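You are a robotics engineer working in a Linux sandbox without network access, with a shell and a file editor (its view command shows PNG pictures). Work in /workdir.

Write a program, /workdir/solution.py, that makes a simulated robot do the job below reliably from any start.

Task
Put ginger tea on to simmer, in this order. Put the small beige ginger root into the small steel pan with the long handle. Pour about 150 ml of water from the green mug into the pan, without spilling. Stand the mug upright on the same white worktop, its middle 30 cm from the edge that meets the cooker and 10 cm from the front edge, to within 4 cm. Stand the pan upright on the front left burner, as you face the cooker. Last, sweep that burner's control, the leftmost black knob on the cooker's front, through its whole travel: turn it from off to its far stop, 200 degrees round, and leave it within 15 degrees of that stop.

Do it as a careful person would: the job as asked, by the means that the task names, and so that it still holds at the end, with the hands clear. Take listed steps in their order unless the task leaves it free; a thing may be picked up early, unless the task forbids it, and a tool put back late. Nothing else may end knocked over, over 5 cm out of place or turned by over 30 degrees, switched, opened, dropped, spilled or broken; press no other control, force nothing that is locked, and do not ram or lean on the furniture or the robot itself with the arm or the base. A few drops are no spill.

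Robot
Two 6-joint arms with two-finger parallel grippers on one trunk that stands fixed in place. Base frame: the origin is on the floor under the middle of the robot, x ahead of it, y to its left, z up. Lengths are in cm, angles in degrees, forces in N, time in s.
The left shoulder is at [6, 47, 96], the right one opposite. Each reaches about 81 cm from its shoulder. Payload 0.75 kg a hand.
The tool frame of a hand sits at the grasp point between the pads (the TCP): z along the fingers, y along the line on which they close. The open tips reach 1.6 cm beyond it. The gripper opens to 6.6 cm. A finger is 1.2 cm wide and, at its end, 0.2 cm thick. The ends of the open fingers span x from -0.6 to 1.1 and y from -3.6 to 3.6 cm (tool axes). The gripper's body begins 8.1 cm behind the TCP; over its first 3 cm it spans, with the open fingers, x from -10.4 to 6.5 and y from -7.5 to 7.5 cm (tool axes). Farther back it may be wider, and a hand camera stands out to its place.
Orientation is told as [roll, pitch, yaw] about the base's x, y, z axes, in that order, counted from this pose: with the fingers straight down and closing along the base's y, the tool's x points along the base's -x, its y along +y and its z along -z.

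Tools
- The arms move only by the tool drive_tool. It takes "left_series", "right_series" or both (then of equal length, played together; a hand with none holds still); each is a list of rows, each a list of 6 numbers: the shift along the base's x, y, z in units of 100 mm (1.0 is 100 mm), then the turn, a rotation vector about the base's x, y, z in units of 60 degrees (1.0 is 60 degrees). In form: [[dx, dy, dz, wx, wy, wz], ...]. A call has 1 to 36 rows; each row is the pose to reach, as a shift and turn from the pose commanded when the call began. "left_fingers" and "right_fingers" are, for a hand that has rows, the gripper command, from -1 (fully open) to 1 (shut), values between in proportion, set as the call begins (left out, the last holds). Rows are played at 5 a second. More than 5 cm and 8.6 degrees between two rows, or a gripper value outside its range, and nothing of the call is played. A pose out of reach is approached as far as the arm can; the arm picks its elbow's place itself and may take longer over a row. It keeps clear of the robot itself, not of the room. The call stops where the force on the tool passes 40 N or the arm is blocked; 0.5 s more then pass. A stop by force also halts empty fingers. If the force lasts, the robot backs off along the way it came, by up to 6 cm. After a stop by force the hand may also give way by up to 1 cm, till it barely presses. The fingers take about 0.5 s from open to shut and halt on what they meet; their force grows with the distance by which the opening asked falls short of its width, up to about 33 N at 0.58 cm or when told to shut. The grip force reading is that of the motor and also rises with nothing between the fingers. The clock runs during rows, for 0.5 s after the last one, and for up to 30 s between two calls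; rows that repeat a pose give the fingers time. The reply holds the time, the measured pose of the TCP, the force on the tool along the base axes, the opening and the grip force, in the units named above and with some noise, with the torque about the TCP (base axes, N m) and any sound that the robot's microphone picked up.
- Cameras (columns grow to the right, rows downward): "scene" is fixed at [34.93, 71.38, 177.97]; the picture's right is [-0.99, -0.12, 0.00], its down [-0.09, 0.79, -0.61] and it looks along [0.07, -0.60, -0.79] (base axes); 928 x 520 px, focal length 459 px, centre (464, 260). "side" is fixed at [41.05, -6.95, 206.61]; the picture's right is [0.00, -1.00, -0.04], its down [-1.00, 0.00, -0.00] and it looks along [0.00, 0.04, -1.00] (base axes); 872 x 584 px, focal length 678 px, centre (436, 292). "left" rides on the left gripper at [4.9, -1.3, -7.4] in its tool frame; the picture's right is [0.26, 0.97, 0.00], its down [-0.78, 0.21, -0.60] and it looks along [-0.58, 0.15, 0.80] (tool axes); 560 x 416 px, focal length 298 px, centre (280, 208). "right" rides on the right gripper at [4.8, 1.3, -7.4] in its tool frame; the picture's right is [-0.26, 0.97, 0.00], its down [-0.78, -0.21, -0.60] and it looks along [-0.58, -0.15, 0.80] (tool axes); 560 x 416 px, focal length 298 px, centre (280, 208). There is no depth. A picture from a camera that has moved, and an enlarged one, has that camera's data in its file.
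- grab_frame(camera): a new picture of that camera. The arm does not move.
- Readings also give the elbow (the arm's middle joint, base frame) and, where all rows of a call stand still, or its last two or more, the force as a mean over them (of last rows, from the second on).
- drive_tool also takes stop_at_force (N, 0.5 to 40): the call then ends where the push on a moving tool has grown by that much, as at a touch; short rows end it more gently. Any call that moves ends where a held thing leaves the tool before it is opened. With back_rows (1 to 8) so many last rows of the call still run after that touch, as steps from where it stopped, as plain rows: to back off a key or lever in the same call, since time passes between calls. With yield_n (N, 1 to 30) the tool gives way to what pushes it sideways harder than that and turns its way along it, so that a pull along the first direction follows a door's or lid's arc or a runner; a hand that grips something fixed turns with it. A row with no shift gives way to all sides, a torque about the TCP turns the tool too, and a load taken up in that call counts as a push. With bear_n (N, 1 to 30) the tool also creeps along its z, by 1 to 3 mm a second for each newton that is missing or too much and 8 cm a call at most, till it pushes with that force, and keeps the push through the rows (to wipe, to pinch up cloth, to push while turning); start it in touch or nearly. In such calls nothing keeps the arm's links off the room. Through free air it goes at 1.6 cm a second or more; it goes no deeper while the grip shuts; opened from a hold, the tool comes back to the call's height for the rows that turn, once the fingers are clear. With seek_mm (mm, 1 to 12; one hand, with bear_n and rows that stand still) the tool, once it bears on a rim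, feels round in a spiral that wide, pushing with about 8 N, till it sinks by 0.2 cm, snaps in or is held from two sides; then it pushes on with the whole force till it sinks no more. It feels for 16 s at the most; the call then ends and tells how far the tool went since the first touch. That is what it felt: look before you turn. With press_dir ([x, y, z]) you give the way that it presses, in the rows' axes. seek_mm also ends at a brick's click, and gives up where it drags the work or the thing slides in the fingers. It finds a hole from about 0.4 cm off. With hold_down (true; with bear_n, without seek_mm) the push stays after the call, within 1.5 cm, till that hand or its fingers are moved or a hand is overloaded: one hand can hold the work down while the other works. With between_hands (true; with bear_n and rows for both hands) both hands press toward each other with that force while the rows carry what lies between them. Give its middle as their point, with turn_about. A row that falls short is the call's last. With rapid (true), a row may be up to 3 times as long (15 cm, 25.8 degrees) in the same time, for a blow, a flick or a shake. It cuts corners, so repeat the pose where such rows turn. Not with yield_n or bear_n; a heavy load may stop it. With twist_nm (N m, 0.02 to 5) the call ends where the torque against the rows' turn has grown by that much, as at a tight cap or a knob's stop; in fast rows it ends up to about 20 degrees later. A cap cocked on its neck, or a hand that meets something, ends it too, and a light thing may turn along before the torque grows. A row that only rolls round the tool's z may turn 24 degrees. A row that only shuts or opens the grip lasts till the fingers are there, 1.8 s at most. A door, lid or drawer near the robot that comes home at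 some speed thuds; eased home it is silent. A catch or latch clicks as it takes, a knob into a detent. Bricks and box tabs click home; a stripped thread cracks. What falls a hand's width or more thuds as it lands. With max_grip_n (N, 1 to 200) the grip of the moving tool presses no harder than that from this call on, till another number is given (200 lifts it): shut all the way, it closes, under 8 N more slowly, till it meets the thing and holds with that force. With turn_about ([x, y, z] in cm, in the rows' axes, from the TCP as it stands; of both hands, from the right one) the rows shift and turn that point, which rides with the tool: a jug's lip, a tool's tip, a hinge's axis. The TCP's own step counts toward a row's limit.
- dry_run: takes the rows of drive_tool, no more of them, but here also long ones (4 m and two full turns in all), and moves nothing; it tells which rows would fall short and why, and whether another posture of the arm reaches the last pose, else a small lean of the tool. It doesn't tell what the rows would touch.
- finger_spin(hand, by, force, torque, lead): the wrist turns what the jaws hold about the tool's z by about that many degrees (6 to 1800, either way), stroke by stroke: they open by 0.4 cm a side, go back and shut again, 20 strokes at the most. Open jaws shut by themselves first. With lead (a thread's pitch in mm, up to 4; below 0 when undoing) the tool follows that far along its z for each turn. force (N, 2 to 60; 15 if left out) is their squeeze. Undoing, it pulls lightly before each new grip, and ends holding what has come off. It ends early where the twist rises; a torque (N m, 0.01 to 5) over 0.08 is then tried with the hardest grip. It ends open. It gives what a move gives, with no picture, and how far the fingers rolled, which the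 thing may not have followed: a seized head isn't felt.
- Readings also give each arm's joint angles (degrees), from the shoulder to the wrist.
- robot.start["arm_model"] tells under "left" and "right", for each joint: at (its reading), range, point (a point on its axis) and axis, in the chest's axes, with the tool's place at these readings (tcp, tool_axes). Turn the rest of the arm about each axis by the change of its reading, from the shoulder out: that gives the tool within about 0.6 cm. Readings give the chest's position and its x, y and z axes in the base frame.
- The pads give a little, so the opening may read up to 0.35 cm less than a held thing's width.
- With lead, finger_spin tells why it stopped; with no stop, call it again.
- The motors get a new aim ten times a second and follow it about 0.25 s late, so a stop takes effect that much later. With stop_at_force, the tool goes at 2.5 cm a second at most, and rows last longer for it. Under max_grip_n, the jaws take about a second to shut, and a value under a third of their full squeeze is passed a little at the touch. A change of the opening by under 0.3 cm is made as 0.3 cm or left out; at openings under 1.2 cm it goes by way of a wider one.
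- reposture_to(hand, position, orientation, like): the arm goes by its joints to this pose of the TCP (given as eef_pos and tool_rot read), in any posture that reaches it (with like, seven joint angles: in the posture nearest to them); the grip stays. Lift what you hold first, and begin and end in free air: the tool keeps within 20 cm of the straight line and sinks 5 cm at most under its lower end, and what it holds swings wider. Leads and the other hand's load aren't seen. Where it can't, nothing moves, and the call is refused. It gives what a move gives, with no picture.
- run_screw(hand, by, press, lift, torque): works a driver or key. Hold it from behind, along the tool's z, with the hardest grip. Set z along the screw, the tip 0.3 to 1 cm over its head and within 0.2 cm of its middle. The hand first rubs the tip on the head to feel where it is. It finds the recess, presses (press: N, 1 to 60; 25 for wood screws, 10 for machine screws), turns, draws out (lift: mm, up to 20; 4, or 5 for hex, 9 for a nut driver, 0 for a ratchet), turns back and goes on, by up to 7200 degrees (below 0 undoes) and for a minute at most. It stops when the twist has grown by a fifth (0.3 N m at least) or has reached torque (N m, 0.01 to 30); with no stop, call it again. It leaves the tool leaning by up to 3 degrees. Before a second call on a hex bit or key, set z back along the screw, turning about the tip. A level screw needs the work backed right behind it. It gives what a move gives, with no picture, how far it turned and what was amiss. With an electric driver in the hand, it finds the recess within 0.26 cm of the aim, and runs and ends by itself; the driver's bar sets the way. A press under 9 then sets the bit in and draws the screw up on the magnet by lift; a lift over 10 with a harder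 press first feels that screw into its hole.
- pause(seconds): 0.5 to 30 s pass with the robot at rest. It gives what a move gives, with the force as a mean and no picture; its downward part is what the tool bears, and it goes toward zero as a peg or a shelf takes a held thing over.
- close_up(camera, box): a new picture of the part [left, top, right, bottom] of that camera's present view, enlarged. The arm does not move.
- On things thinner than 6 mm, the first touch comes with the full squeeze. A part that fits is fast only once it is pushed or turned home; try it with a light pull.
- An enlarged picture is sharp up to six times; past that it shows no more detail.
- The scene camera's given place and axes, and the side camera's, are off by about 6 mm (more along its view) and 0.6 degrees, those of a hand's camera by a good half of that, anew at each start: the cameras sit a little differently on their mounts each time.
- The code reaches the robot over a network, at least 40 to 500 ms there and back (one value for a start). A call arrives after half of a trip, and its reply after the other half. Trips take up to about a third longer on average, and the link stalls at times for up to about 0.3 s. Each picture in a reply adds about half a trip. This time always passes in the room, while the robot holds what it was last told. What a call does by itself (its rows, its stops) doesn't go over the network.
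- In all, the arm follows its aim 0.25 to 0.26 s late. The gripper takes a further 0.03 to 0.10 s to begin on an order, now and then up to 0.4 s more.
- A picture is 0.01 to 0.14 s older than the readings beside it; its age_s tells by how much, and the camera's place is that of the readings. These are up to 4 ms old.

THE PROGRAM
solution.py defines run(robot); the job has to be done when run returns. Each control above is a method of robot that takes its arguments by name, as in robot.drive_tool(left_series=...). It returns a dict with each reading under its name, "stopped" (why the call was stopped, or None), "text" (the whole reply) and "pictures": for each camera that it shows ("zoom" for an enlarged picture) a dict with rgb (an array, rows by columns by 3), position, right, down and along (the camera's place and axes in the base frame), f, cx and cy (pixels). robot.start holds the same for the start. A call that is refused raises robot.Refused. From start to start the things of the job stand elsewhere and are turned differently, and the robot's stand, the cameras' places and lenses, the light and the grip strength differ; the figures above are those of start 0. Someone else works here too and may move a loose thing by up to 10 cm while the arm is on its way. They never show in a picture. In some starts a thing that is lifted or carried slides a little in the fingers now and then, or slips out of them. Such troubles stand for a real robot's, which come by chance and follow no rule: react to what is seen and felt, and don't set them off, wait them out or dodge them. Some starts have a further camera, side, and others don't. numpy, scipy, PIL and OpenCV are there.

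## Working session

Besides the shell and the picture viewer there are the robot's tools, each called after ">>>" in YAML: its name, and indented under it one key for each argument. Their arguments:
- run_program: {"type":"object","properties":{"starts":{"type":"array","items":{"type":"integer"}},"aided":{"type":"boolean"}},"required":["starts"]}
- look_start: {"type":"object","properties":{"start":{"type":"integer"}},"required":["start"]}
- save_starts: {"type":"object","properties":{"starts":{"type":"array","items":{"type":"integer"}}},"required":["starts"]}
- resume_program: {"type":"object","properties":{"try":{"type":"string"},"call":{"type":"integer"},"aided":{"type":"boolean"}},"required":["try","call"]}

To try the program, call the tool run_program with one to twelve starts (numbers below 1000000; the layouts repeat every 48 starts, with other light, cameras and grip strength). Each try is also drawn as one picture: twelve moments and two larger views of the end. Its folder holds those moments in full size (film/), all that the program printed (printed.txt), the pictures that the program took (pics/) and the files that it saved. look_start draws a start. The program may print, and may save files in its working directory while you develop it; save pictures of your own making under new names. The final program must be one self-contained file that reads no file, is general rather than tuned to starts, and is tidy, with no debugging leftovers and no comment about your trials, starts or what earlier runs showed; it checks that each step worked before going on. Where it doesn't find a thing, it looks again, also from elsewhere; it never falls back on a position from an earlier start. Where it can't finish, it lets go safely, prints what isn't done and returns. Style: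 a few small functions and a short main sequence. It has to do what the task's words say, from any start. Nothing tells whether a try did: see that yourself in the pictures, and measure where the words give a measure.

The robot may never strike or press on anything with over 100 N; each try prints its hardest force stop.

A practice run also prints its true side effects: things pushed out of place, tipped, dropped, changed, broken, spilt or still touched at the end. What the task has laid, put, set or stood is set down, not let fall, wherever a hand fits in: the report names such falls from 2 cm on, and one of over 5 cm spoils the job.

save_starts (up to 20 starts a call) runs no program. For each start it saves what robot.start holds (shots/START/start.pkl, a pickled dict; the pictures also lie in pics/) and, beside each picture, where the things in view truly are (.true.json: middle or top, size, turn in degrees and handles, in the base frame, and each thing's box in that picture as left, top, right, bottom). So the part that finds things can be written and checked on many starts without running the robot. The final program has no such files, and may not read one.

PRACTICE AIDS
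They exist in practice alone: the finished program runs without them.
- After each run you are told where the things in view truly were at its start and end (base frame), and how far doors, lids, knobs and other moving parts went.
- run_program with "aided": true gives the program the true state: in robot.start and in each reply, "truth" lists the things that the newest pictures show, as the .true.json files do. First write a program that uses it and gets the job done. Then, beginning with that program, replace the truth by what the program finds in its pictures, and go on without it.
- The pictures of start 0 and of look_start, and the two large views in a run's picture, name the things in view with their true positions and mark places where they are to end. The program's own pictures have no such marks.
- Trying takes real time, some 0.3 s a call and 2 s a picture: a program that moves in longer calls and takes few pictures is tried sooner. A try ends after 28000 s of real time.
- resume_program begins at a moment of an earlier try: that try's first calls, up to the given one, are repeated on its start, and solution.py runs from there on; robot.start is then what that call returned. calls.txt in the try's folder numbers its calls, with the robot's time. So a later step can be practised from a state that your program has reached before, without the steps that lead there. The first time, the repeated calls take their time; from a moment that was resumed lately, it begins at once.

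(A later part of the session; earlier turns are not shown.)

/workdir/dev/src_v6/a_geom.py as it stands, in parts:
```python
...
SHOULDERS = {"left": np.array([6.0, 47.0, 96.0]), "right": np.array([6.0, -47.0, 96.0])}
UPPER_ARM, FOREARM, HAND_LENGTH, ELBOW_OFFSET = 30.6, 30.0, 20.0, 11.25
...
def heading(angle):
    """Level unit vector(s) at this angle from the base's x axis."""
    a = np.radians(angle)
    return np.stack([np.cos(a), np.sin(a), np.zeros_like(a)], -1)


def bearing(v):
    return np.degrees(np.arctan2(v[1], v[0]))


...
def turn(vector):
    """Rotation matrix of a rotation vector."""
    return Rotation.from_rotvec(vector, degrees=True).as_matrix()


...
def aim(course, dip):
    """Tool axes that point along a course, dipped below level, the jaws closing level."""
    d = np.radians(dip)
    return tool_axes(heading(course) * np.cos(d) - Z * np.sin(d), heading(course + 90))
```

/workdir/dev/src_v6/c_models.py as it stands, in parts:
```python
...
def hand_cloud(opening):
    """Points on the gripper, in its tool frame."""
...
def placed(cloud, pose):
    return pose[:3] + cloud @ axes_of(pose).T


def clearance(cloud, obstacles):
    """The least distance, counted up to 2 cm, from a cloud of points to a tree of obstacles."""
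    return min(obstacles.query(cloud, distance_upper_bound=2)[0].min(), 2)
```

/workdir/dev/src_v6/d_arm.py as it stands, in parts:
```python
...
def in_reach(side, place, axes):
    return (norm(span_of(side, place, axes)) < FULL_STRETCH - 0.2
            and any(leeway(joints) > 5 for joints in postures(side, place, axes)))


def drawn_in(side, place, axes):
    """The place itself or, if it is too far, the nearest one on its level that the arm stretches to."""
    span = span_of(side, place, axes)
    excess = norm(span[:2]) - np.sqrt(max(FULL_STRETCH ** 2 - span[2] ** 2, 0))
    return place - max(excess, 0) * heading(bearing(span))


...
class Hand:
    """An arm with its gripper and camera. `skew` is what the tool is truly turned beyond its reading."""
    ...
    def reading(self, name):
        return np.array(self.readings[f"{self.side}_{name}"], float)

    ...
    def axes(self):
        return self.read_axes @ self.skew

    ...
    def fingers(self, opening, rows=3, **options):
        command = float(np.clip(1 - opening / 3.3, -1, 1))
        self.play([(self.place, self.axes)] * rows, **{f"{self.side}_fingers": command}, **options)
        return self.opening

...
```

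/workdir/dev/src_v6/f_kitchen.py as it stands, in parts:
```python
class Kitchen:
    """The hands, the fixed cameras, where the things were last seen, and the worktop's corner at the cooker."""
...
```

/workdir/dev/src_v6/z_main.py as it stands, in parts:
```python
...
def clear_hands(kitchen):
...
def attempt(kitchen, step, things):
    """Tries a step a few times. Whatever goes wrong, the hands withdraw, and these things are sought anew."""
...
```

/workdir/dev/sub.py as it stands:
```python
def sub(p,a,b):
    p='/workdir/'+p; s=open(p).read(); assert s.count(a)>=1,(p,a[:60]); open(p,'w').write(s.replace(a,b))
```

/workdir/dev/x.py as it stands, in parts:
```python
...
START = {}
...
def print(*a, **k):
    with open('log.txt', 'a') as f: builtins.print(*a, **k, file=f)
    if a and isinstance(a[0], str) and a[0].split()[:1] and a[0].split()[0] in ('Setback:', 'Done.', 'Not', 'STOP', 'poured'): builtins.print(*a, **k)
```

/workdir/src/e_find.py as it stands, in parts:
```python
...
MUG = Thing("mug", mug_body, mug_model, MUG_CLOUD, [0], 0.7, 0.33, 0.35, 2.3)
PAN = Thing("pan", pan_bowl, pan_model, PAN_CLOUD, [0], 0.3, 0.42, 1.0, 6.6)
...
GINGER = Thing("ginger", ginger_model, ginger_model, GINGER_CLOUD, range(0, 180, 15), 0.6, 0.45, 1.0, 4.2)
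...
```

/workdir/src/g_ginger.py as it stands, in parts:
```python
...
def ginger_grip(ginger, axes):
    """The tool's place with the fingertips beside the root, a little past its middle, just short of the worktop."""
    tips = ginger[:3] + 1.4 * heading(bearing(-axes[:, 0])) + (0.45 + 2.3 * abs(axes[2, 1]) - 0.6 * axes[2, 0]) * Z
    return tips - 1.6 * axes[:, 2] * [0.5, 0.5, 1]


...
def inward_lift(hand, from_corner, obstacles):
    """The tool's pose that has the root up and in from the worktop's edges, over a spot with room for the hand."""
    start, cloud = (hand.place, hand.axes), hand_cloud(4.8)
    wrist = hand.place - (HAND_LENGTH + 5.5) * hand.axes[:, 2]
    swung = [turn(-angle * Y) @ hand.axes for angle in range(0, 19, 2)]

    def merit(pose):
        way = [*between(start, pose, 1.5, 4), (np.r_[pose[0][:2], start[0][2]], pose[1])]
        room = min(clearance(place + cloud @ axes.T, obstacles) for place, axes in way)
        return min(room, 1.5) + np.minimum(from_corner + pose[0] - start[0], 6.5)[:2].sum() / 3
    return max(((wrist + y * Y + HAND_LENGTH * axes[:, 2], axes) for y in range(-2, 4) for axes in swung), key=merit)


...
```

```bash
cd /workdir/dev && cat > ed.py <<'E'
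from sub import sub
sub('src/g_ginger.py','''    return max(((wrist + y * Y + HAND_LENGTH * axes[:, 2], axes) for y in range(-2, 4) for axes in swung), key=merit)
''','''    return max(((drawn_in(hand.side, wrist + y * Y + HAND_LENGTH * axes[:, 2], axes), axes)
                for y in range(-2, 4) for axes in swung), key=merit)
''')
E
python3 ed.py; cd ..; OMP_NUM_THREADS=1 python3 dev/t62.py | grep -E "\[ ?(41\.|3.\. +-)"; cat dev/mk.sh; cat dev/x.py | head -80; cat dev/e45.py; cat dev/e38.py
```

```text
#!/bin/bash
# mk.sh exp.py : src/[a-y]_*.py + dev/x.py + exp ; mk.sh dev : all + aids ; no argument: the final program
cd /workdir
if [ $# -eq 0 ]; then cat src/[a-z]_*.py | grep -v '#dbg$' > solution.py
elif [ "$1" = dev ]; then cat src/[a-z]_*.py dev/x.py > solution.py
else cat src/[a-y]_*.py dev/x.py "$@" > solution.py; fi
python3 -m py_compile solution.py && echo built


# ---- development aids
import pickle
from PIL import Image
np.set_printoptions(precision=2, suppress=True, linewidth=200)
def hands(robot):
    readings = dict(robot.start)
    return Hand(robot, "left", readings), Hand(robot, "right", readings)
def show(h, tag=''):
    L = h.readings; s = h.side
    print(tag, 't', L['t'], s[0], h.place, np.array(L[s+'_tool_rot']), 'F', np.round(L[s+'_wrist_force']), 'w', h.opening, L[s+'_gripper_force'], 'q', np.round(L[s+'_joint angles']), L.get('stopped') or '')
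def keep(h, pic, name):
    pickle.dump({'pic': pic, 'state': {k: v for k, v in h.readings.items() if k not in ('pictures', 'arm_model')}, 'skew': h.skew}, open(name+'.pkl', 'wb'))
    Image.fromarray(np.asarray(pic['rgb'])).save(name+'.png')
def snap(h, name, level=True):
    v = h.look(level); keep(h, h.readings['pictures'][h.side], name); return v
def zoom(h, cam, P, r, name=None):
    v = View(START['pictures'][cam]); u, w = v.project(np.asarray(P, float)); s = r*v.scale(np.asarray(P, float))
    box = [max(0, u-s), max(0, w-s), min(v.size[0], u+s), min(v.size[1], w+s)]
    p = h.call('close_up', camera=cam, box=[int(round(b)) for b in box])['pictures']['zoom']
    if name: keep(h, p, name)
    return View(p)
def truth(h, name):
    for t in h.readings.get('truth') or []:
        if t['name'] == name: return t
def brief(t): return t and {k: v for k, v in t.items() if k not in ('name', 'size', 'box', 'moves', 'axis', 'shut_open')}
def true_corner(h): k = truth(h, 'front left ring')['top']; return np.array([k[0]-15.5, k[1]+17.5, 91.4])
def true_mug(h):
    t = truth(h, 'mug'); return np.r_[np.array(t['centre'][:2])-1.9*heading(t['yaw'])[:2], t['foot_top_z'][0], t['yaw'], 0, 0]
def true_pan(h):
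    t = truth(h, 'milk pan'); return np.r_[np.array(t['handles'][0][:2])-16.0*heading(t['yaw'])[:2], t['foot_top_z'][0], t['yaw'], 0, 0]
START = {}
_call = Hand.call
COUNT = [0]
def _logged(self, control, **arguments):
    reply = _call(self, control, **arguments); COUNT[0] += 1
    for cam, pic in reply.get('pictures', {}).items():
        state = {k: v for k, v in self.readings.items() if k not in ('pictures', 'arm_model', 'text')}
        pickle.dump({'pic': pic, 'state': state, 'skew': self.skew, 'cam': cam}, open(f'p{COUNT[0]:03d}.pkl', 'wb'))
    return reply
Hand.call = _logged
def true_knob(h):
    t = truth(h, 'front left knob'); return t and ('true', t['now'])
def true_tilt(h, thing):
    if 'truth' not in h.readings: return ''
    zoom(h, 'scene', h.place+4*h.axes[:, 2], 17); t = truth(h, {'pan': 'milk pan', 'ginger': 'ginger root'}.get(thing.name, thing.name))
    return t and ('true', t['tilt'], t['foot_top_z'][0])
def true_edge(h, course):
    t = truth(h, 'mug'); p = truth(h, 'milk pan')
    if not (t and p): return None
    a = turn(-heading(course)*t['tilt']) @ turn(Z*(course+180))
    return turn(-Z*course) @ (np.array(t['centre'])-a@[1.9, MUG_RADIUS, 4.75]-true_pan(h)[:3])

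def true_error(h, mug, pan):
    t = truth(h, 'mug'); p = truth(h, 'milk pan')
    if not (t and p): return None
    c = bearing(pan[:3]-SHOULDERS['left'])-12; a = axes_of(mug)
    low = mug[:3]+MUG_RADIUS*a@unit(-a[2]*[1, 1, 0])
    return 'err', (turn(-Z*c) @ (mug[:3]+a@[1.9, 0, 4.75]-pan[:3]-np.array(t['centre'])+true_pan(h)[:3])).round(1), 'edge', (turn(-Z*c) @ (low-pan[:3])).round(1)
import builtins
def print(*a, **k):
    with open('log.txt', 'a') as f: builtins.print(*a, **k, file=f)
    if a and isinstance(a[0], str) and a[0].split()[:1] and a[0].split()[0] in ('Setback:', 'Done.', 'Not', 'STOP', 'poured'): builtins.print(*a, **k)
def run(robot):
    START.update(robot.start)
    kitchen = Kitchen(robot)
    kitchen.locate = lambda *things: None
    attempt(kitchen, Kitchen.survey, ())
    kitchen.park()
    kitchen.right.overlook(kitchen.corner + [15.5, -17.5, 15], 22); kitchen.right.look()
    attempt(kitchen, turn_knob, ())
    clear_hands(kitchen)

_survey = Kitchen.survey
def fake(self):
    _survey(self)
    rng = np.random.default_rng(int(self.corner[0] * 1000) % 1000)
    self.rng = rng
    for name in ("ginger", "pan"):
        shove(self, name)
def shove(self, name):
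    d = self.rng.uniform(6, 10) * heading(self.rng.uniform(0, 360))
    self.poses[name] = self.poses[name] + np.r_[d, 0, 0, 0]
    builtins.print('shoved', name, d[:2].round())
Kitchen.survey = fake
_water, _pan = add_water, put_pan
def add_water(k):
    if not hasattr(k, 'w'):
        k.w = 1; shove(k, 'mug'); shove(k, 'pan')
    _water(k)
def put_pan(k):
    if not hasattr(k, 'p'):
        k.p = 1; shove(k, 'pan')
    _pan(k)
def turn_knob(k): passTraceback (most recent call last):
  File "/workdir/dev/t62.py", line 11, in <module>
    q,B=inward_lift(types.SimpleNamespace(place=p,axes=axes,opening=2.5),ginger[:3]-C,ob); s=q-p
        ~~~~~~~~~~~^^^^^^^^^^^^^^^^^^^^^^^^^^^^^^^^^^^^^^^^^^^^^^^^^^^^^^^^^^^^^^^^^^^^^^
  File "/workdir/src/g_ginger.py", line 38, in inward_lift
    return max(((drawn_in(hand.side, wrist + y * Y + HAND_LENGTH * axes[:, 2], axes), axes)
                for y in range(-2, 4) for axes in swung), key=merit)
  File "/workdir/src/g_ginger.py", line 38, in <genexpr>
    return max(((drawn_in(hand.side, wrist + y * Y + HAND_LENGTH * axes[:, 2], axes), axes)
                          ^^^^^^^^^
AttributeError: 'types.SimpleNamespace' object has no attribute 'side'
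```

```bash
cd /workdir && sed -i "s/opening=2.5)/side='left')/" dev/t62.py && OMP_NUM_THREADS=1 python3 dev/t62.py | grep -E "\[ ?(41\.|3.\. +-)"; cat > dev/e46.py <<'E'

_move = Hand.move
def dropping(self, place, axes=None, speed=12.0, **k):
    _move(self, place, axes, speed, **k)
    if speed == 7 and self.load is GINGER and not hasattr(self, 'dropped'):
        self.dropped = 1
        builtins.print('top', self.place, self.reading('wrist_force'))
        self.fingers(self.opening + 0.9, rows=3); self.fingers(0, rows=4, max_grip_n=20)
Hand.move = dropping
def run(robot):
    START.update(robot.start)
    kitchen = Kitchen(robot)
    attempt(kitchen, Kitchen.survey, ())
    attempt(kitchen, put_ginger, (MUG, PAN))
    clear_hands(kitchen)
E
dev/mk.sh src/z_main.py dev/e46.py
```

```text
0 [41. -9.] [2.6 9.8] shift [1.4 0.7 5.6] room 2.0 up 2.0 span 58.5 lee 28 top [ 1.3 12.7] again [2.  2.  1.6]
1 [31. -9.] [2.5 6.1] shift [4.4 1.2 5.9] room 2.0 up 2.0 span 58.5 lee 29 top [ 4.2 10. ] again [2 2 2]
2 [ 36. -14.] [2.5 7.4] shift [3.9 0.9 6.3] room 2.0 up 2.0 span 58.5 lee 27 top [ 4.6 10.4] again [2.  1.9 1.1]
6 [ 31. -19.] [3.6 8.8] shift [1.1 0.6 5.7] room 2.0 up 2.0 span 58.5 lee 27 top [ 2.8 12. ] again [2.  1.9 1.4]
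8 [41. -9.] [2.6 6. ] shift [4.4 1.1 5.6] room 2.0 up 2.0 span 58.5 lee 27 top [3.6 9.3] again [2.  0.1 0.1]
9 [ 31. -19.] [3.2 9.1] shift [2.8 0.3 6.6] room 2.0 up 2.0 span 58.5 lee 27 top [ 4.5 11.4] again [1.7 0.7 0.3]
22 [41. -9.] [ 2.7 10.2] shift [3.8 0.5 7.7] room 2.0 up 2.0 span 58.5 lee 29 top [ 4.8 11.9] again [1.8 1.2 0.3]
24 [31. -9.] [2.2 5.7] shift [4.3 0.8 6.2] room 2.0 up 2.0 span 58.5 lee 29 top [4.6 9. ] again [2 2 2]
25 [41. -9.] [ 2.6 10.6] shift [4.2 0.1 7.7] room 2.0 up 2.0 span 58.5 lee 29 top [ 5.  11.9] again [1.6 0.8 0.2]
27 [36. -4.] [2.2 8.4] shift [ 4.4 -1.1  6.3] room 2.0 up 2.0 span 56.7 lee 35 top [5.6 7.9] again [2 2 2]
30 [41. -9.] [3.2 6.2] shift [3.  0.8 5.5] room 2.0 up 2.0 span 57.0 lee 31 top [4.7 7.9] again [2.  2.  1.8]
36 [41. -9.] [2.8 7.2] shift [4.2 0.4 7.1] room 2.0 up 2.0 span 58.5 lee 28 top [4.6 9.1] again [1.9 2.  0.2]
37 [36. -4.] [2.2 8.6] shift [ 4.4 -1.1  5.6] room 2.0 up 2.0 span 57.6 lee 32 top [3.9 9.2] again [2.  1.9 2. ]
43 [31. -4.] [2.3 8.2] shift [ 4.5 -1.1  5.6] room 2.0 up 2.0 span 55.5 lee 39 top [5.5 7. ] again [2 2 2]
45 [31. -9.] [3.6 8.4] shift [ 3.1 -0.5  5.7] room 2.0 up 2.0 span 58.5 lee 29 top [ 4.3 10.6] again [2 2 2]
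46 [ 36. -14.] [3.3 7.1] shift [3.3 0.3 6.2] room 2.0 up 2.0 span 58.3 lee 28 top [4.5 9.3] again [2.  2.  1.4]
built
```

>>> run_program:
  starts: [44,8,9,25,0,41,2,40]
  aided: true

```text
start 44: the program ran to its end; ended at 118 s after 84 calls; force stops 0; side effects: none; picture: runs/101_start44/film.png
truly, at the start (base frame, cm): ginger root middle [39.4, 4.0, 92.4], turned 102.0 degrees; milk pan middle [56.9, 11.9, 96.3], turned -125.0 degrees; mug middle [43.4, 22.9, 96.1], turned 150.0 degrees; left worktop top [49.0, 33.0, 91.4], turned -90.0 degrees; front left ring top [51.5, -16.5, 94.6], turned -90.0 degrees; front left knob middle [31.8, -12.9, 85.3], turned to 0.0 degrees (shut 0.0, open 200.0); back right knob middle [31.8, -50.0, 85.3], turned to 0.0 degrees (shut 0.0, open 200.0); burner cap middle [51.5, -57.5, 92.7], turned -90.0 degrees; front right knob middle [31.8, -61.1, 85.3], turned to 0.0 degrees (shut 0.0, open 200.0); back left knob middle [31.8, -24.0, 85.3], turned to 0.0 degrees (shut 0.0, open 200.0); right hob grate middle [63.2, -54.6, 92.7], turned -90.0 degrees; burner cap middle [51.5, -16.5, 92.7], turned -90.0 degrees
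truly, at the end (base frame, cm): ginger root middle [60.3, 18.3, 92.9], turned 154.0 degrees; milk pan middle [56.6, 11.7, 96.3], turned -122.0 degrees; mug middle [43.4, 22.9, 96.1], turned 150.0 degrees; left worktop top [49.0, 33.0, 91.4], turned -90.0 degrees; front left ring top [51.5, -16.5, 94.6], turned -90.0 degrees; front left knob middle [31.8, -12.9, 85.3], turned to 0.0 degrees (shut 0.0, open 200.0); back right knob middle [31.8, -50.0, 85.3], turned to 0.0 degrees (shut 0.0, open 200.0); burner cap middle [51.5, -57.5, 92.7], turned -90.0 degrees; front right knob middle [31.8, -61.1, 85.3], turned to 0.0 degrees (shut 0.0, open 200.0); back left knob middle [31.8, -24.0, 85.3], turned to 0.0 degrees (shut 0.0, open 200.0); right hob grate middle [63.2, -54.6, 92.7], turned -90.0 degrees; burner cap middle [51.5, -16.5, 92.7], turned -90.0 degrees
truly, parts that move: front left knob turns from 0 (shut) to 200 (open) degrees: 0 at the start, 0 to 0 on the way, 0 at the end; back right knob turns from 0 (shut) to 200 (open) degrees: 0 at the start, 0 to 0 on the way, 0 at the end; front right knob turns from 0 (shut) to 200 (open) degrees: 0 at the start, 0 to 0 on the way, 0 at the end; back left knob turns from 0 (shut) to 200 (open) degrees: 0 at the start, 0 to 0 on the way, 0 at the end; utensil drawer slides from 0 (shut) to 400 (open) mm: 0 at the start, 0 to 0 on the way, 0 at the end
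top [42.35  6.76 98.25] [ 11.2 -16.7   1.4]
Setback: the ginger isn't between the fingers

start 8: the program ran to its end; ended at 138 s after 100 calls; force stops 0; side effects: mug tipped; spilled 189 ml or g; something was spilt; ginger root was let fall 4 cm into its place; picture: runs/101_start8/film.png
truly, at the start (base frame, cm): ginger root middle [43.6, -3.0, 92.4], turned 64.0 degrees; milk pan middle [61.9, 1.9, 96.3], turned -125.0 degrees; mug middle [48.4, 12.9, 96.1], turned 150.0 degrees; left worktop top [54.0, 23.0, 91.4], turned -90.0 degrees; front left ring top [56.5, -26.5, 94.6], turned -90.0 degrees; front left knob middle [36.8, -22.9, 85.3], turned to 0.0 degrees (shut 0.0, open 200.0); back right knob middle [36.8, -60.0, 85.3], turned to 0.0 degrees (shut 0.0, open 200.0); back left knob middle [36.8, -34.0, 85.3], turned to 0.0 degrees (shut 0.0, open 200.0); front right knob middle [36.8, -71.1, 85.3], turned to 0.0 degrees (shut 0.0, open 200.0); burner cap middle [56.5, -67.5, 92.7], turned -90.0 degrees; burner cap middle [56.5, -26.5, 92.7], turned -90.0 degrees
truly, at the end (base frame, cm): ginger root middle [65.5, 7.7, 93.0], turned 153.0 degrees; milk pan middle [62.0, 1.9, 96.3], turned -124.0 degrees; mug middle [51.6, 9.2, 94.5], turned -158.0 degrees; left worktop top [54.0, 23.0, 91.4], turned -90.0 degrees; front left ring top [56.5, -26.5, 94.6], turned -90.0 degrees; front left knob middle [36.8, -22.9, 85.3], turned to 0.0 degrees (shut 0.0, open 200.0); back right knob middle [36.8, -60.0, 85.3], turned to 0.0 degrees (shut 0.0, open 200.0); back left knob middle [36.8, -34.0, 85.3], turned to 0.0 degrees (shut 0.0, open 200.0); front right knob middle [36.8, -71.1, 85.3], turned to 0.0 degrees (shut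 0.0, open 200.0); burner cap middle [56.5, -67.5, 92.7], turned -90.0 degrees; burner cap middle [56.5, -26.5, 92.7], turned -90.0 degrees
truly, parts that move: front left knob turns from 0 (shut) to 200 (open) degrees: 0 at the start, 0 to 0 on the way, 0 at the end; back right knob turns from 0 (shut) to 200 (open) degrees: 0 at the start, 0 to 0 on the way, 0 at the end; back left knob turns from 0 (shut) to 200 (open) degrees: 0 at the start, 0 to 0 on the way, 0 at the end; front right knob turns from 0 (shut) to 200 (open) degrees: 0 at the start, 0 to 0 on the way, 0 at the end; utensil drawer slides from 0 (shut) to 400 (open) mm: 0 at the start, 0 to 0 on the way, 0 at the end
top [47.29 -3.17 95.17] [ 13.  -15.3  -1.4]
Setback: the ginger isn't between the fingers
Setback: the ginger isn't before the fingers

start 9: the program ran to its end; ended at 102 s after 75 calls; force stops 0; side effects: ginger root was let fall 3 cm into its place; picture: runs/101_start9/film.png
truly, at the start (base frame, cm): ginger root middle [34.2, -9.9, 92.4], turned -83.0 degrees; milk pan middle [51.9, -8.1, 96.3], turned -125.0 degrees; mug middle [38.4, 2.9, 96.1], turned 150.0 degrees; left worktop top [44.0, 13.0, 91.4], turned -90.0 degrees; front left ring top [46.5, -36.5, 94.6], turned -90.0 degrees; front left knob middle [26.8, -32.9, 85.3], turned to 0.0 degrees (shut 0.0, open 200.0); burner cap middle [46.5, -36.5, 92.7], turned -90.0 degrees; back left knob middle [26.8, -44.0, 85.3], turned to 0.0 degrees (shut 0.0, open 200.0); pink gerbera middle [71.2, -11.4, 115.6], turned -90.0 degrees; left hob grate middle [58.2, -39.4, 92.7], turned -90.0 degrees
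truly, at the end (base frame, cm): ginger root middle [54.8, -1.9, 92.9], turned -47.0 degrees; milk pan middle [51.6, -8.0, 96.3], turned -126.0 degrees; mug middle [38.4, 2.9, 96.1], turned 150.0 degrees; left worktop top [44.0, 13.0, 91.4], turned -90.0 degrees; front left ring top [46.5, -36.5, 94.6], turned -90.0 degrees; front left knob middle [26.8, -32.9, 85.3], turned to 0.0 degrees (shut 0.0, open 200.0); back left knob middle [26.8, -44.0, 85.3], turned to 0.0 degrees (shut 0.0, open 200.0); burner cap middle [46.5, -36.5, 92.7], turned -90.0 degrees; left hob grate middle [58.2, -39.4, 92.7], turned -90.0 degrees; back right knob middle [26.8, -70.0, 85.3], turned to 0.0 degrees (shut 0.0, open 200.0); burner cap middle [46.5, -77.5, 92.7], turned -90.0 degrees
truly, parts that move: front left knob turns from 0 (shut) to 200 (open) degrees: 0 at the start, 0 to 0 on the way, 0 at the end; back left knob turns from 0 (shut) to 200 (open) degrees: 0 at the start, 0 to 0 on the way, 0 at the end; back right knob turns from 0 (shut) to 200 (open) degrees: 0 at the start, 0 to 0 on the way, 0 at the end; utensil drawer slides from 0 (shut) to 400 (open) mm: 0 at the start, 0 to 0 on the way, 0 at the end
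top [ 37.31 -10.48  98.26] [-1.9  4.9 -6.8]
Setback: the ginger isn't between the fingers

start 25: the program ran to its end; ended at 117 s after 73 calls; force stops 0; side effects: ginger root was let fall 4 cm into its place; picture: runs/101_start25/film.png
truly, at the start (base frame, cm): ginger root middle [43.6, 1.6, 92.4], turned -80.0 degrees; milk pan middle [61.9, 1.9, 96.3], turned -125.0 degrees; mug middle [48.4, 12.9, 96.1], turned 150.0 degrees; left worktop top [54.0, 23.0, 91.4], turned -90.0 degrees; front left ring top [56.5, -26.5, 94.6], turned -90.0 degrees; front left knob middle [36.8, -22.9, 85.3], turned to 0.0 degrees (shut 0.0, open 200.0); back left knob middle [36.8, -34.0, 85.3], turned to 0.0 degrees (shut 0.0, open 200.0); back right knob middle [36.8, -60.0, 85.3], turned to 0.0 degrees (shut 0.0, open 200.0); front right knob middle [36.8, -71.1, 85.3], turned to 0.0 degrees (shut 0.0, open 200.0); burner cap middle [56.5, -26.5, 92.7], turned -90.0 degrees; burner cap middle [56.5, -67.5, 92.7], turned -90.0 degrees
truly, at the end (base frame, cm): ginger root middle [64.2, 4.7, 92.9], turned -32.0 degrees; milk pan middle [61.0, 1.6, 96.3], turned -129.0 degrees; mug middle [48.5, 12.9, 96.1], turned 150.0 degrees; left worktop top [54.0, 23.0, 91.4], turned -90.0 degrees; front left ring top [56.5, -26.5, 94.6], turned -90.0 degrees; front left knob middle [36.8, -22.9, 85.3], turned to 0.0 degrees (shut 0.0, open 200.0); back left knob middle [36.8, -34.0, 85.3], turned to 0.0 degrees (shut 0.0, open 200.0); back right knob middle [36.8, -60.0, 85.3], turned to 0.0 degrees (shut 0.0, open 200.0); front right knob middle [36.8, -71.1, 85.3], turned to 0.0 degrees (shut 0.0, open 200.0); burner cap middle [56.5, -26.5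, 92.7], turned -90.0 degrees; burner cap middle [56.5, -67.5, 92.7], turned -90.0 degrees
truly, parts that move: front left knob turns from 0 (shut) to 200 (open) degrees: 0 at the start, 0 to 0 on the way, 0 at the end; back left knob turns from 0 (shut) to 200 (open) degrees: 0 at the start, 0 to 0 on the way, 0 at the end; back right knob turns from 0 (shut) to 200 (open) degrees: 0 at the start, 0 to 0 on the way, 0 at the end; front right knob turns from 0 (shut) to 200 (open) degrees: 0 at the start, 0 to 0 on the way, 0 at the end; utensil drawer slides from 0 (shut) to 400 (open) mm: 0 at the start, 0 to 0 on the way, 0 at the end
top [48.33  1.02 98.48] [ 11.3 -14.7   0.2]
Setback: the ginger isn't between the fingers

start 0: the program ran to its end; ended at 127 s after 77 calls; force stops 0; side effects: ginger root was let fall 3 cm into its place; picture: runs/101_start0/film.png
truly, at the start (base frame, cm): ginger root middle [43.6, 0.8, 92.4], turned -80.0 degrees; milk pan middle [61.9, 1.9, 96.3], turned -125.0 degrees; mug middle [48.4, 12.9, 96.1], turned 150.0 degrees; left worktop top [54.0, 23.0, 91.4], turned -90.0 degrees; front left ring top [56.5, -26.5, 94.6], turned -90.0 degrees; front left knob middle [36.8, -22.9, 85.3], turned to 0.0 degrees (shut 0.0, open 200.0); back right knob middle [36.8, -60.0, 85.3], turned to 0.0 degrees (shut 0.0, open 200.0); back left knob middle [36.8, -34.0, 85.3], turned to 0.0 degrees (shut 0.0, open 200.0); front right knob middle [36.8, -71.1, 85.3], turned to 0.0 degrees (shut 0.0, open 200.0); burner cap middle [56.5, -67.5, 92.7], turned -90.0 degrees; burner cap middle [56.5, -26.5, 92.7], turned -90.0 degrees
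truly, at the end (base frame, cm): ginger root middle [65.3, 6.2, 92.9], turned -40.0 degrees; milk pan middle [61.7, 1.9, 96.3], turned -126.0 degrees; mug middle [48.4, 12.9, 96.1], turned 150.0 degrees; left worktop top [54.0, 23.0, 91.4], turned -90.0 degrees; front left ring top [56.5, -26.5, 94.6], turned -90.0 degrees; front left knob middle [36.8, -22.9, 85.3], turned to 0.0 degrees (shut 0.0, open 200.0); back right knob middle [36.8, -60.0, 85.3], turned to 0.0 degrees (shut 0.0, open 200.0); back left knob middle [36.8, -34.0, 85.3], turned to 0.0 degrees (shut 0.0, open 200.0); front right knob middle [36.8, -71.1, 85.3], turned to 0.0 degrees (shut 0.0, open 200.0); burner cap middle [56.5, -67.5, 92.7], turned -90.0 degrees; burner cap middle [56.5, -26.5, 92.7], turned -90.0 degrees
truly, parts that move: front left knob turns from 0 (shut) to 200 (open) degrees: 0 at the start, 0 to 0 on the way, 0 at the end; back right knob turns from 0 (shut) to 200 (open) degrees: 0 at the start, 0 to 0 on the way, 0 at the end; back left knob turns from 0 (shut) to 200 (open) degrees: 0 at the start, 0 to 0 on the way, 0 at the end; front right knob turns from 0 (shut) to 200 (open) degrees: 0 at the start, 0 to 0 on the way, 0 at the end; utensil drawer slides from 0 (shut) to 400 (open) mm: 0 at the start, 0 to 0 on the way, 0 at the end
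top [47.7  -0.07 98.4 ] [-6.6  8.5 -8.5]
Setback: the ginger isn't between the fingers

start 41: the program ran to its end; ended at 101 s after 75 calls; force stops 0; side effects: none; picture: runs/101_start41/film.png
truly, at the start (base frame, cm): ginger root middle [38.7, 9.1, 92.4], turned 117.0 degrees; milk pan middle [56.9, 16.9, 96.3], turned -125.0 degrees; mug middle [43.4, 27.9, 96.1], turned 150.0 degrees; left worktop top [49.0, 38.0, 91.4], turned -90.0 degrees; front left ring top [51.5, -11.5, 94.6], turned -90.0 degrees; front left knob middle [31.8, -7.9, 85.3], turned to 0.0 degrees (shut 0.0, open 200.0); back right knob middle [31.8, -45.0, 85.3], turned to 0.0 degrees (shut 0.0, open 200.0); front right knob middle [31.8, -56.1, 85.3], turned to 0.0 degrees (shut 0.0, open 200.0); burner cap middle [51.5, -52.5, 92.7], turned -90.0 degrees; right hob grate middle [63.2, -49.6, 92.7], turned -90.0 degrees; back left knob middle [31.8, -19.0, 85.3], turned to 0.0 degrees (shut 0.0, open 200.0)
truly, at the end (base frame, cm): ginger root middle [59.7, 23.5, 92.9], turned 156.0 degrees; milk pan middle [56.6, 16.9, 96.3], turned -121.0 degrees; mug middle [43.4, 27.9, 96.1], turned 150.0 degrees; left worktop top [49.0, 38.0, 91.4], turned -90.0 degrees; front left ring top [51.5, -11.5, 94.6], turned -90.0 degrees; front left knob middle [31.8, -7.9, 85.3], turned to 0.0 degrees (shut 0.0, open 200.0); back right knob middle [31.8, -45.0, 85.3], turned to 0.0 degrees (shut 0.0, open 200.0); front right knob middle [31.8, -56.1, 85.3], turned to 0.0 degrees (shut 0.0, open 200.0); burner cap middle [51.5, -52.5, 92.7], turned -90.0 degrees; right hob grate middle [63.2, -49.6, 92.7], turned -90.0 degrees; back left knob middle [31.8,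 -19.0, 85.3], turned to 0.0 degrees (shut 0.0, open 200.0)
truly, parts that move: front left knob turns from 0 (shut) to 200 (open) degrees: 0 at the start, 0 to 0 on the way, 0 at the end; back right knob turns from 0 (shut) to 200 (open) degrees: 0 at the start, 0 to 0 on the way, 0 at the end; front right knob turns from 0 (shut) to 200 (open) degrees: 0 at the start, 0 to 0 on the way, 0 at the end; back left knob turns from 0 (shut) to 200 (open) degrees: 0 at the start, 0 to 0 on the way, 0 at the end; utensil drawer slides from 0 (shut) to 400 (open) mm: 0 at the start, 0 to 0 on the way, 0 at the end
top [42.83 11.47 97.46] [ 16.1 -15.2   1.4]
Setback: the ginger isn't between the fingers

start 2: the program ran to its end; ended at 149 s after 112 calls; force stops 0; side effects: ginger root was let fall 4 cm into its place; picture: runs/101_start2/film.png
truly, at the start (base frame, cm): ginger root middle [38.5, -6.6, 92.4], turned 97.0 degrees; milk pan middle [56.9, -3.2, 96.3], turned -125.0 degrees; mug middle [43.5, 7.9, 96.1], turned 150.0 degrees; left worktop top [49.0, 18.0, 91.4], turned -90.0 degrees; front left ring top [51.5, -31.5, 94.6], turned -90.0 degrees; front left knob middle [31.8, -27.9, 85.3], turned to 0.0 degrees (shut 0.0, open 200.0); burner cap middle [51.5, -31.5, 92.7], turned -90.0 degrees; back left knob middle [31.8, -39.0, 85.3], turned to 0.0 degrees (shut 0.0, open 200.0)
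truly, at the end (base frame, cm): ginger root middle [58.3, 5.1, 92.9], turned 150.0 degrees; milk pan middle [55.9, -2.8, 96.3], turned -122.0 degrees; mug middle [43.5, 7.9, 96.1], turned 150.0 degrees; left worktop top [49.0, 18.0, 91.4], turned -90.0 degrees; front left ring top [51.5, -31.5, 94.6], turned -90.0 degrees; front left knob middle [31.8, -27.9, 85.3], turned to 0.0 degrees (shut 0.0, open 200.0); back left knob middle [31.8, -39.0, 85.3], turned to 0.0 degrees (shut 0.0, open 200.0); back right knob middle [31.8, -65.0, 85.3], turned to 0.0 degrees (shut 0.0, open 200.0); burner cap middle [51.5, -31.5, 92.7], turned -90.0 degrees; burner cap middle [51.5, -72.5, 92.7], turned -90.0 degrees; front right knob middle [31.8, -76.1, 85.3], turned to 0.0 degrees (shut 0.0, open 200.0); left hob grate middle [63.1, -34.4, 92.7], turned -90.0 degrees
truly, parts that move: front left knob turns from 0 (shut) to 200 (open) degrees: 0 at the start, 0 to 0 on the way, 0 at the end; back left knob turns from 0 (shut) to 200 (open) degrees: 0 at the start, 0 to 0 on the way, 0 at the end; back right knob turns from 0 (shut) to 200 (open) degrees: 0 at the start, 0 to 0 on the way, 0 at the end; front right knob turns from 0 (shut) to 200 (open) degrees: 0 at the start, 0 to 0 on the way, 0 at the end; utensil drawer slides from 0 (shut) to 400 (open) mm: 0 at the start, 0 to 0 on the way, 0 at the end
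STOP stopped in row 7 (left hand): the held thing left the tool; the commanded p
Setback: the ginger isn't between the fingers
top [44.07 -9.13 94.71] [ 17.7 -25.7   0.5]
Setback: the ginger isn't between the fingers
STOP stopped in row 5 (left hand): the held thing left the tool; the commanded p
Setback: the ginger isn't between the fingers

start 40: the program ran to its end; ended at 109 s after 73 calls; force stops 0; side effects: none; picture: runs/101_start40/film.png
truly, at the start (base frame, cm): ginger root middle [34.5, 11.4, 92.4], turned -84.0 degrees; milk pan middle [51.9, 11.9, 96.3], turned -125.0 degrees; mug middle [38.4, 22.9, 96.1], turned 150.0 degrees; left worktop top [44.0, 33.0, 91.4], turned -90.0 degrees; front left ring top [46.5, -16.5, 94.6], turned -90.0 degrees; front left knob middle [26.8, -12.9, 85.3], turned to 0.0 degrees (shut 0.0, open 200.0); burner cap middle [46.5, -57.5, 92.7], turned -90.0 degrees; back right knob middle [26.8, -50.0, 85.3], turned to 0.0 degrees (shut 0.0, open 200.0); front right knob middle [26.8, -61.1, 85.3], turned to 0.0 degrees (shut 0.0, open 200.0); right hob grate middle [58.2, -54.6, 92.7], turned -90.0 degrees; back left knob middle [26.8, -24.0, 85.3], turned to 0.0 degrees (shut 0.0, open 200.0); pink gerbera middle [71.2, 8.6, 115.6], turned -90.0 degrees; burner cap middle [46.5, -16.5, 92.7], turned -90.0 degrees; pink gerbera middle [71.4, 13.8, 115.3], turned -90.0 degrees; apple middle [65.5, 25.2, 97.5], turned -104.0 degrees; left hob grate middle [58.2, -19.4, 92.7], turned -90.0 degrees
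truly, at the end (base frame, cm): ginger root middle [54.8, 17.9, 92.9], turned -24.0 degrees; milk pan middle [51.9, 11.9, 96.3], turned -125.0 degrees; mug middle [38.4, 22.9, 96.1], turned 150.0 degrees; left worktop top [44.0, 33.0, 91.4], turned -90.0 degrees; front left ring top [46.5, -16.5, 94.6], turned -90.0 degrees; front left knob middle [26.8, -12.9, 85.3], turned to 0.0 degrees (shut 0.0, open 200.0); burner cap middle [46.5, -57.5, 92.7], turned -90.0 degrees; back right knob middle [26.8, -50.0, 85.3], turned to 0.0 degrees (shut 0.0, open 200.0); front right knob middle [26.8, -61.1, 85.3], turned to 0.0 degrees (shut 0.0, open 200.0); right hob grate middle [58.2, -54.6, 92.7], turned -90.0 degrees; back left knob middle [26.8, -24.0, 85.3], turned to 0.0 degrees (shut 0.0, open 200.0); burner cap middle [46.5, -16.5, 92.7], turned -90.0 degrees; orange middle [64.9, 39.8, 98.0], turned -54.0 degrees; left hob grate middle [58.2, -19.4, 92.7], turned -90.0 degrees
truly, parts that move: front left knob turns from 0 (shut) to 200 (open) degrees: 0 at the start, 0 to 0 on the way, 0 at the end; back right knob turns from 0 (shut) to 200 (open) degrees: 0 at the start, 0 to 0 on the way, 0 at the end; front right knob turns from 0 (shut) to 200 (open) degrees: 0 at the start, 0 to 0 on the way, 0 at the end; back left knob turns from 0 (shut) to 200 (open) degrees: 0 at the start, 0 to 0 on the way, 0 at the end; utensil drawer slides from 0 (shut) to 400 (open) mm: 0 at the start, 0 to 0 on the way, 0 at the end
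top [38.04  8.57 97.6 ] [-4.8  8.2 -6.7]
Setback: the ginger isn't between the fingers
```

```bash
cd /workdir
for s in 8 2 0; do echo == $s; grep -v "^locate" runs/101_start$s/log.txt | cut -c1-150; done
```

```text
== 8
corner [(array([41.04, -8.53]), 0.67), (array([41.28, -8.92]), 0.99)] [ 4.92 -0.36 -0.34]
inspect ginger [43.74 -3.45 91.01 62.35] 0.64 [ 4.73 -0.37 -1.31]
near [43.32 -3.44 90.36 63.07] 0.65 [ 0.47 -4.43 -2.41]
at ginger [ 0.02 -0.12  0.07] [-18.4  21.6  -3.9] [-0.4   0.21 -0.89]
touched [ 0.16 -0.21 -0.25] [ 12.2 -15.1  13.3]
gripped [ 0.17 -0.28 -0.32] 2.38
Setback: the ginger isn't between the fingers
inspect pan [  66.47    7.72   91.66 -124.73] 0.63 [ 3.71 -0.74 -1.2 ]
ginger area 0.563279474440579
inspect ginger [48.44 -1.56 90.83 60.89] 0.65 [ 4.85 -0.45 -0.92]
near [48.02 -0.04 90.65 60.81] 0.17 [-1.32 -4.54 -2.08]
Setback: the ginger isn't before the fingers
inspect ginger [48.42 -1.61 90.58 60.9 ] 0.64 [ 4.92 -0.87 -0.74]
near [47.51 -2.22 89.6  62.84] 0.5 [-1.44 -4.55 -2.29]
at ginger [0.66 0.5  0.32] [ 2.1  4.6 25.3] [-0.6   0.21 -0.77]
touched [0.33 0.56 0.16] [-16.7  19.   10.7]
gripped [0.23 0.53 0.03] 2.41
lifted [5.56 2.48 2.62]
inspect pan [  66.01    7.36   91.62 -124.76] 0.49 [ 4.31  0.53 -1.17]
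release [0.   0.   6.25] [ 0.19 -0.09  0.5 ] dip 39
inspect pan [  66.26    7.66   91.64 -124.76] 0.67 [ 3.89 -0.11 -1.73]
ginger area 6.395509341472819
== 2
corner [(array([ 36.49, -14.06]), 0.88), (array([ 36.69, -12.83]), 0.95)] [-3.34 -1.89  2.68]
inspect ginger [39.1  -5.97 91.05 95.45] 0.67 [-3.43 -1.92  3.29]
near [39.06 -6.2  91.2  95.99] 0.66 [-3.59 -0.33  4.12]
at ginger [ 0.05 -0.12  0.13] [ 10.1 -16.5  12.2] [-0.4   0.21 -0.89]
touched [ 0.01 -0.15 -0.  ] [ 5.9 -9.5  6.2]
gripped [-0.1  -0.01 -0.11] 2.29
STOP stopped in row 7 (left hand): the held thing left the tool; the commanded p
Setback: the ginger isn't between the fingers
inspect pan [  61.8     3.58   91.39 -124.77] 0.64 [-2.84 -1.78  4.17]
ginger area 0.6993906658161088
inspect ginger [ 44.8   -8.92  90.23 112.28] 0.56 [-3.01 -1.92  4.07]
near [ 44.78  -8.97  90.73 112.65] 0.61 [-2.83 -1.14  5.23]
at ginger [ 0.1  -0.13  0.45] [ 5.7 -8.4 10.1] [-0.6   0.21 -0.77]
touched [-0.2  -0.26  0.29] [ 11.2 -18.2  15.1]
gripped [-0.42 -0.38  0.15] 1.94
Setback: the ginger isn't between the fingers
inspect pan [  61.94    3.75   91.58 -124.8 ] 0.65 [-3.3  -2.37  3.76]
ginger area 0.3756498650096718
inspect ginger [ 44.27  -7.64  90.3  109.78] 0.53 [-3.23 -1.97  3.72]
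near [ 44.42  -7.95  90.71 109.86] 0.6 [-2.71 -1.    5.12]
at ginger [0.18 0.1  0.53] [-6.8 14.4  5.8] [-0.6   0.21 -0.77]
touched [-0.37 -0.2   0.38] [-6.9 11.2  6.4]
gripped [-0.93 -0.43  0.21] 1.88
lifted [-0.72  0.42  4.92]
inspect pan [  61.2     3.79   91.78 -124.8 ] 0.52 [-2.61 -2.92  3.97]
STOP stopped in row 5 (left hand): the held thing left the tool; the commanded p
Setback: the ginger isn't between the fingers
inspect pan [  60.49    4.24   91.39 -122.36] 0.62 [-3.08 -1.69  3.99]
ginger area 3.4429425376133174
== 0
corner [(array([41.69, -7.71]), 0.87), (array([40.81, -9.09]), 0.86)] [-2.59  0.75 -0.01]
inspect ginger [ 43.01   0.79  91.95 102.25] 0.64 [-2.74  0.91  0.08]
near [ 43.16   0.92  92.08 101.53] 0.62 [-1.66  1.62  0.27]
at ginger [ 0.01 -0.11 -0.08] [ 12.8 -13.4   5.3] [-0.29  0.   -0.96]
touched [-0.05 -0.09 -0.71] [ 16.5 -19.   10.2]
gripped [-0.11 -0.11 -0.7 ] 2.55
Setback: the ginger isn't between the fingers
inspect pan [  67.5     7.77   91.91 -124.98] 0.41 [-3.77 -0.66 -0.78]
ginger area 0.5624134107931504
inspect ginger [49.16  0.6  91.34 90.58] 0.44 [-2.46  1.    0.33]
near [49.2   0.81 91.44 90.97] 0.44 [-2.06  1.51  1.  ]
at ginger [ 0.06 -0.09  0.27] [ 5.7 -7.   5.8] [-0.4   0.21 -0.89]
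touched [ 0.04 -0.07 -0.29] [ 13.  -14.9  13.2]
gripped [ 0.15 -0.   -0.35] 2.04
lifted [-1.05 -0.42  1.88]
inspect pan [  66.21    7.72   91.85 -124.98] 0.55 [-2.2  -0.15  1.09]
release [0.   0.   6.25] [-0.02 -0.    0.09] dip 39
inspect pan [  66.24    8.13   92.34 -124.98] 0.5 [-3.65 -0.35 -0.23]
ginger area 7.727159018446827
```

View /workdir/runs/101_start8/film.png

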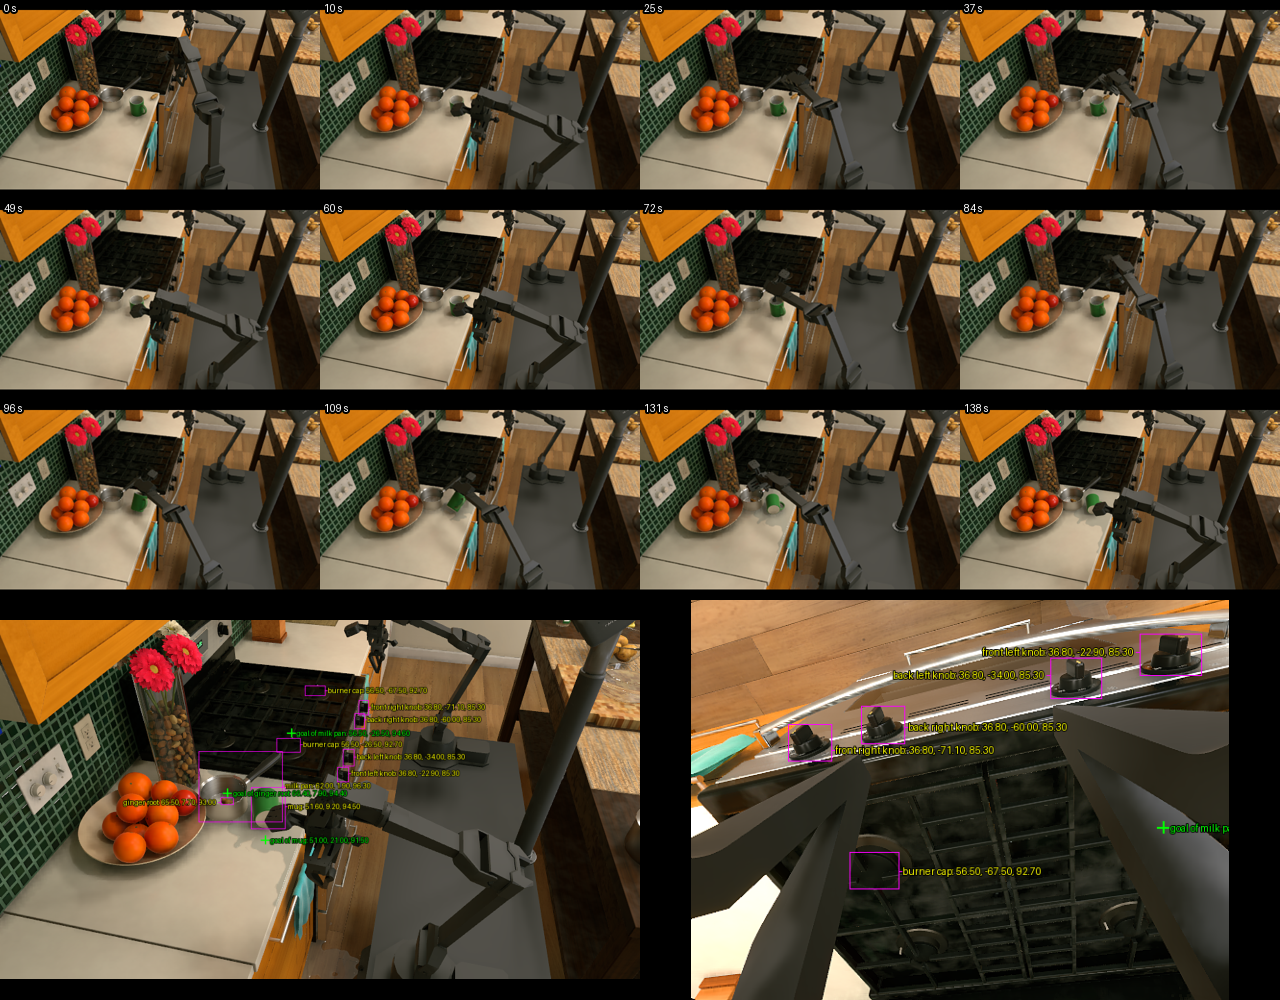

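```bash
cd /workdir && cat > dev/t63.py <<'E'
import sys, json, numpy as np, types
sys.path.insert(0,'/workdir/dev')
from pv import *
from multiprocessing import Pool
np.set_printoptions(precision=1,suppress=True,linewidth=200)
def opts(ginger,ob,askews,banks,dips):
    toward = bearing(ginger[:3] - SHOULDERS['left']); along = toward + (ginger[3] - toward + 90) % 180 - 90; out=[]
    for askew in askews:
        cloud=hand_cloud(4.8+3.5*max(abs(np.sin(np.radians(askew)))-0.3,0))
        for dip,bank in product(dips,banks):
            axes = turn(heading(along + askew) * bank) @ aim(along + askew, dip)
            way = [ginger_grip(ginger, axes) - back * axes[:, 2] for back in (0, 4, 8)]
            if in_reach('left', way[0], axes): out.append((askew,dip,bank,min(clearance(p + cloud @ axes.T, ob) for p in way)))
    return np.array(out).reshape(-1,4)
def one(job):
    C,x,y,yaw=job; C=np.r_[C,91.4]
    ob=cKDTree(np.vstack([placed(MUG.cloud,np.r_[C+[9,21,0],150,0,0]),placed(PAN.cloud,np.r_[C+[26,17,0],-125,0,0])]))
    o=opts(np.r_[C+[x,y,0],yaw,0,0],ob,range(-48,49,8),(-12,0,12),range(45,95,7))
    f=lambda m: o[m,3].max() if m.any() else -1
    return f(abs(o[:,0])<=24), f(abs(o[:,0])<=40), f(abs(o[:,0])<=48)
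if __name__=='__main__':
  for C in ((41,-9),(31,-19),(36,-14),(31,1)):
    print('corner',C)
    for y in (5,9,13):
        jobs=[(C,x,y,yaw) for x in (3,5,7,9) for yaw in (50,70,90,120)]
        with Pool(2) as p: r=np.array(p.map(one,jobs)).reshape(4,4,3)
        for k,name in enumerate((24,40)): print(' y',y,'ask',name,' | '.join(str(r[i,:,k]) for i in range(4)))
E
time OMP_NUM_THREADS=1 python3 dev/t63.py
```

```text
corner (41, -9)
 y 5 ask 24 [2. 2. 2. 2.] | [0.4 2.  2.  2. ] | [0.1 1.8 2.  2. ] | [-1.   0.3  2.   2. ]
 y 5 ask 40 [2. 2. 2. 2.] | [2. 2. 2. 2.] | [0.3 2.  2.  2. ] | [0.3 1.6 2.  2. ]
 y 9 ask 24 [2. 2. 2. 2.] | [1.1 1.9 2.  2. ] | [0.3 0.3 1.6 1.8] | [0.2 0.2 0.3 0.7]
 y 9 ask 40 [2. 2. 2. 2.] | [1.6 2.  2.  2. ] | [0.3 1.6 1.6 2. ] | [0.2 0.2 0.6 1.3]
 y 13 ask 24 [1.8 2.  2.  2. ] | [0.7 0.5 0.6 0.7] | [0.2 0.3 0.3 0.3] | [0.3 0.2 0.3 0.2]
 y 13 ask 40 [1.9 2.  2.  2. ] | [0.7 0.6 0.7 1.4] | [0.3 0.3 0.3 0.4] | [0.3 0.2 0.3 0.2]
corner (31, -19)
 y 5 ask 24 [0.9 2.  2.  2. ] | [0.2 1.7 2.  2. ] | [-1.   0.3  1.4  2. ] | [-1.   0.3  1.3  1.4]
 y 5 ask 40 [2. 2. 2. 2.] | [1. 2. 2. 2.] | [0.2 1.3 2.  2. ] | [0.1 1.  1.3 1.4]
 y 9 ask 24 [0.8 2.  2.  2. ] | [0.3 0.5 1.1 2. ] | [0.2 0.2 0.7 0.8] | [0.2 0.2 0.2 0.3]
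 y 9 ask 40 [2. 2. 2. 2.] | [0.3 1.1 1.1 2. ] | [0.2 0.9 0.7 1.6] | [0.2 0.2 0.3 0.3]
 y 13 ask 24 [0.7 0.7 0.7 1.6] | [0.3 0.2 0.4 0.6] | [0.2 0.3 0.2 0.2] | [0.1 0.1 0.2 0.2]
 y 13 ask 40 [0.7 0.7 0.8 2. ] | [0.3 0.3 0.4 1.4] | [0.2 0.3 0.2 0.4] | [0.3 0.2 0.3 0.2]
corner (36, -14)
 y 5 ask 24 [2. 2. 2. 2.] | [0.4 2.  2.  2. ] | [0.1 0.4 2.  2. ] | [-1.   0.3  2.   2. ]
 y 5 ask 40 [2. 2. 2. 2.] | [2. 2. 2. 2.] | [0.3 2.  2.  2. ] | [0.2 1.6 2.  2. ]
 y 9 ask 24 [1.9 2.  2.  2. ] | [0.3 1.2 1.9 2. ] | [0.2 0.3 1.2 1.8] | [0.2 0.2 0.3 0.7]
 y 9 ask 40 [2. 2. 2. 2.] | [0.8 2.  1.9 2. ] | [0.2 1.6 1.2 2. ] | [0.2 0.2 0.6 1.3]
 y 13 ask 24 [1.7 1.6 1.5 1.6] | [0.4 0.4 0.4 0.6] | [0.2 0.3 0.3 0.3] | [0.3 0.2 0.3 0.2]
 y 13 ask 40 [1.7 1.6 1.7 2. ] | [0.4 0.4 0.4 1.4] | [0.3 0.3 0.3 0.4] | [0.3 0.2 0.3 0.2]
corner (31, 1)
 y 5 ask 24 [2. 2. 2. 2.] | [2. 2. 2. 2.] | [2. 2. 2. 2.] | [2. 2. 2. 2.]
 y 5 ask 40 [2. 2. 2. 2.] | [2. 2. 2. 2.] | [2. 2. 2. 2.] | [2. 2. 2. 2.]
 y 9 ask 24 [2. 2. 2. 2.] | [2. 2. 2. 2.] | [2. 2. 2. 2.] | [2. 2. 2. 2.]
 y 9 ask 40 [2. 2. 2. 2.] | [2. 2. 2. 2.] | [2. 2. 2. 2.] | [2. 2. 2. 2.]
 y 13 ask 24 [2. 2. 2. 2.] | [1.6 1.3 1.9 1.9] | [1.4 0.7 1.1 1.4] | [1.1 1.2 0.6 0.8]
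 y 13 ask 40 [2. 2. 2. 2.] | [1.8 1.7 1.9 1.9] | [1.4 1.2 1.2 1.4] | [1.1 1.2 1.1 0.8]
real	0m40.593s
user	1m13.596s
sys	0m0.376s
```

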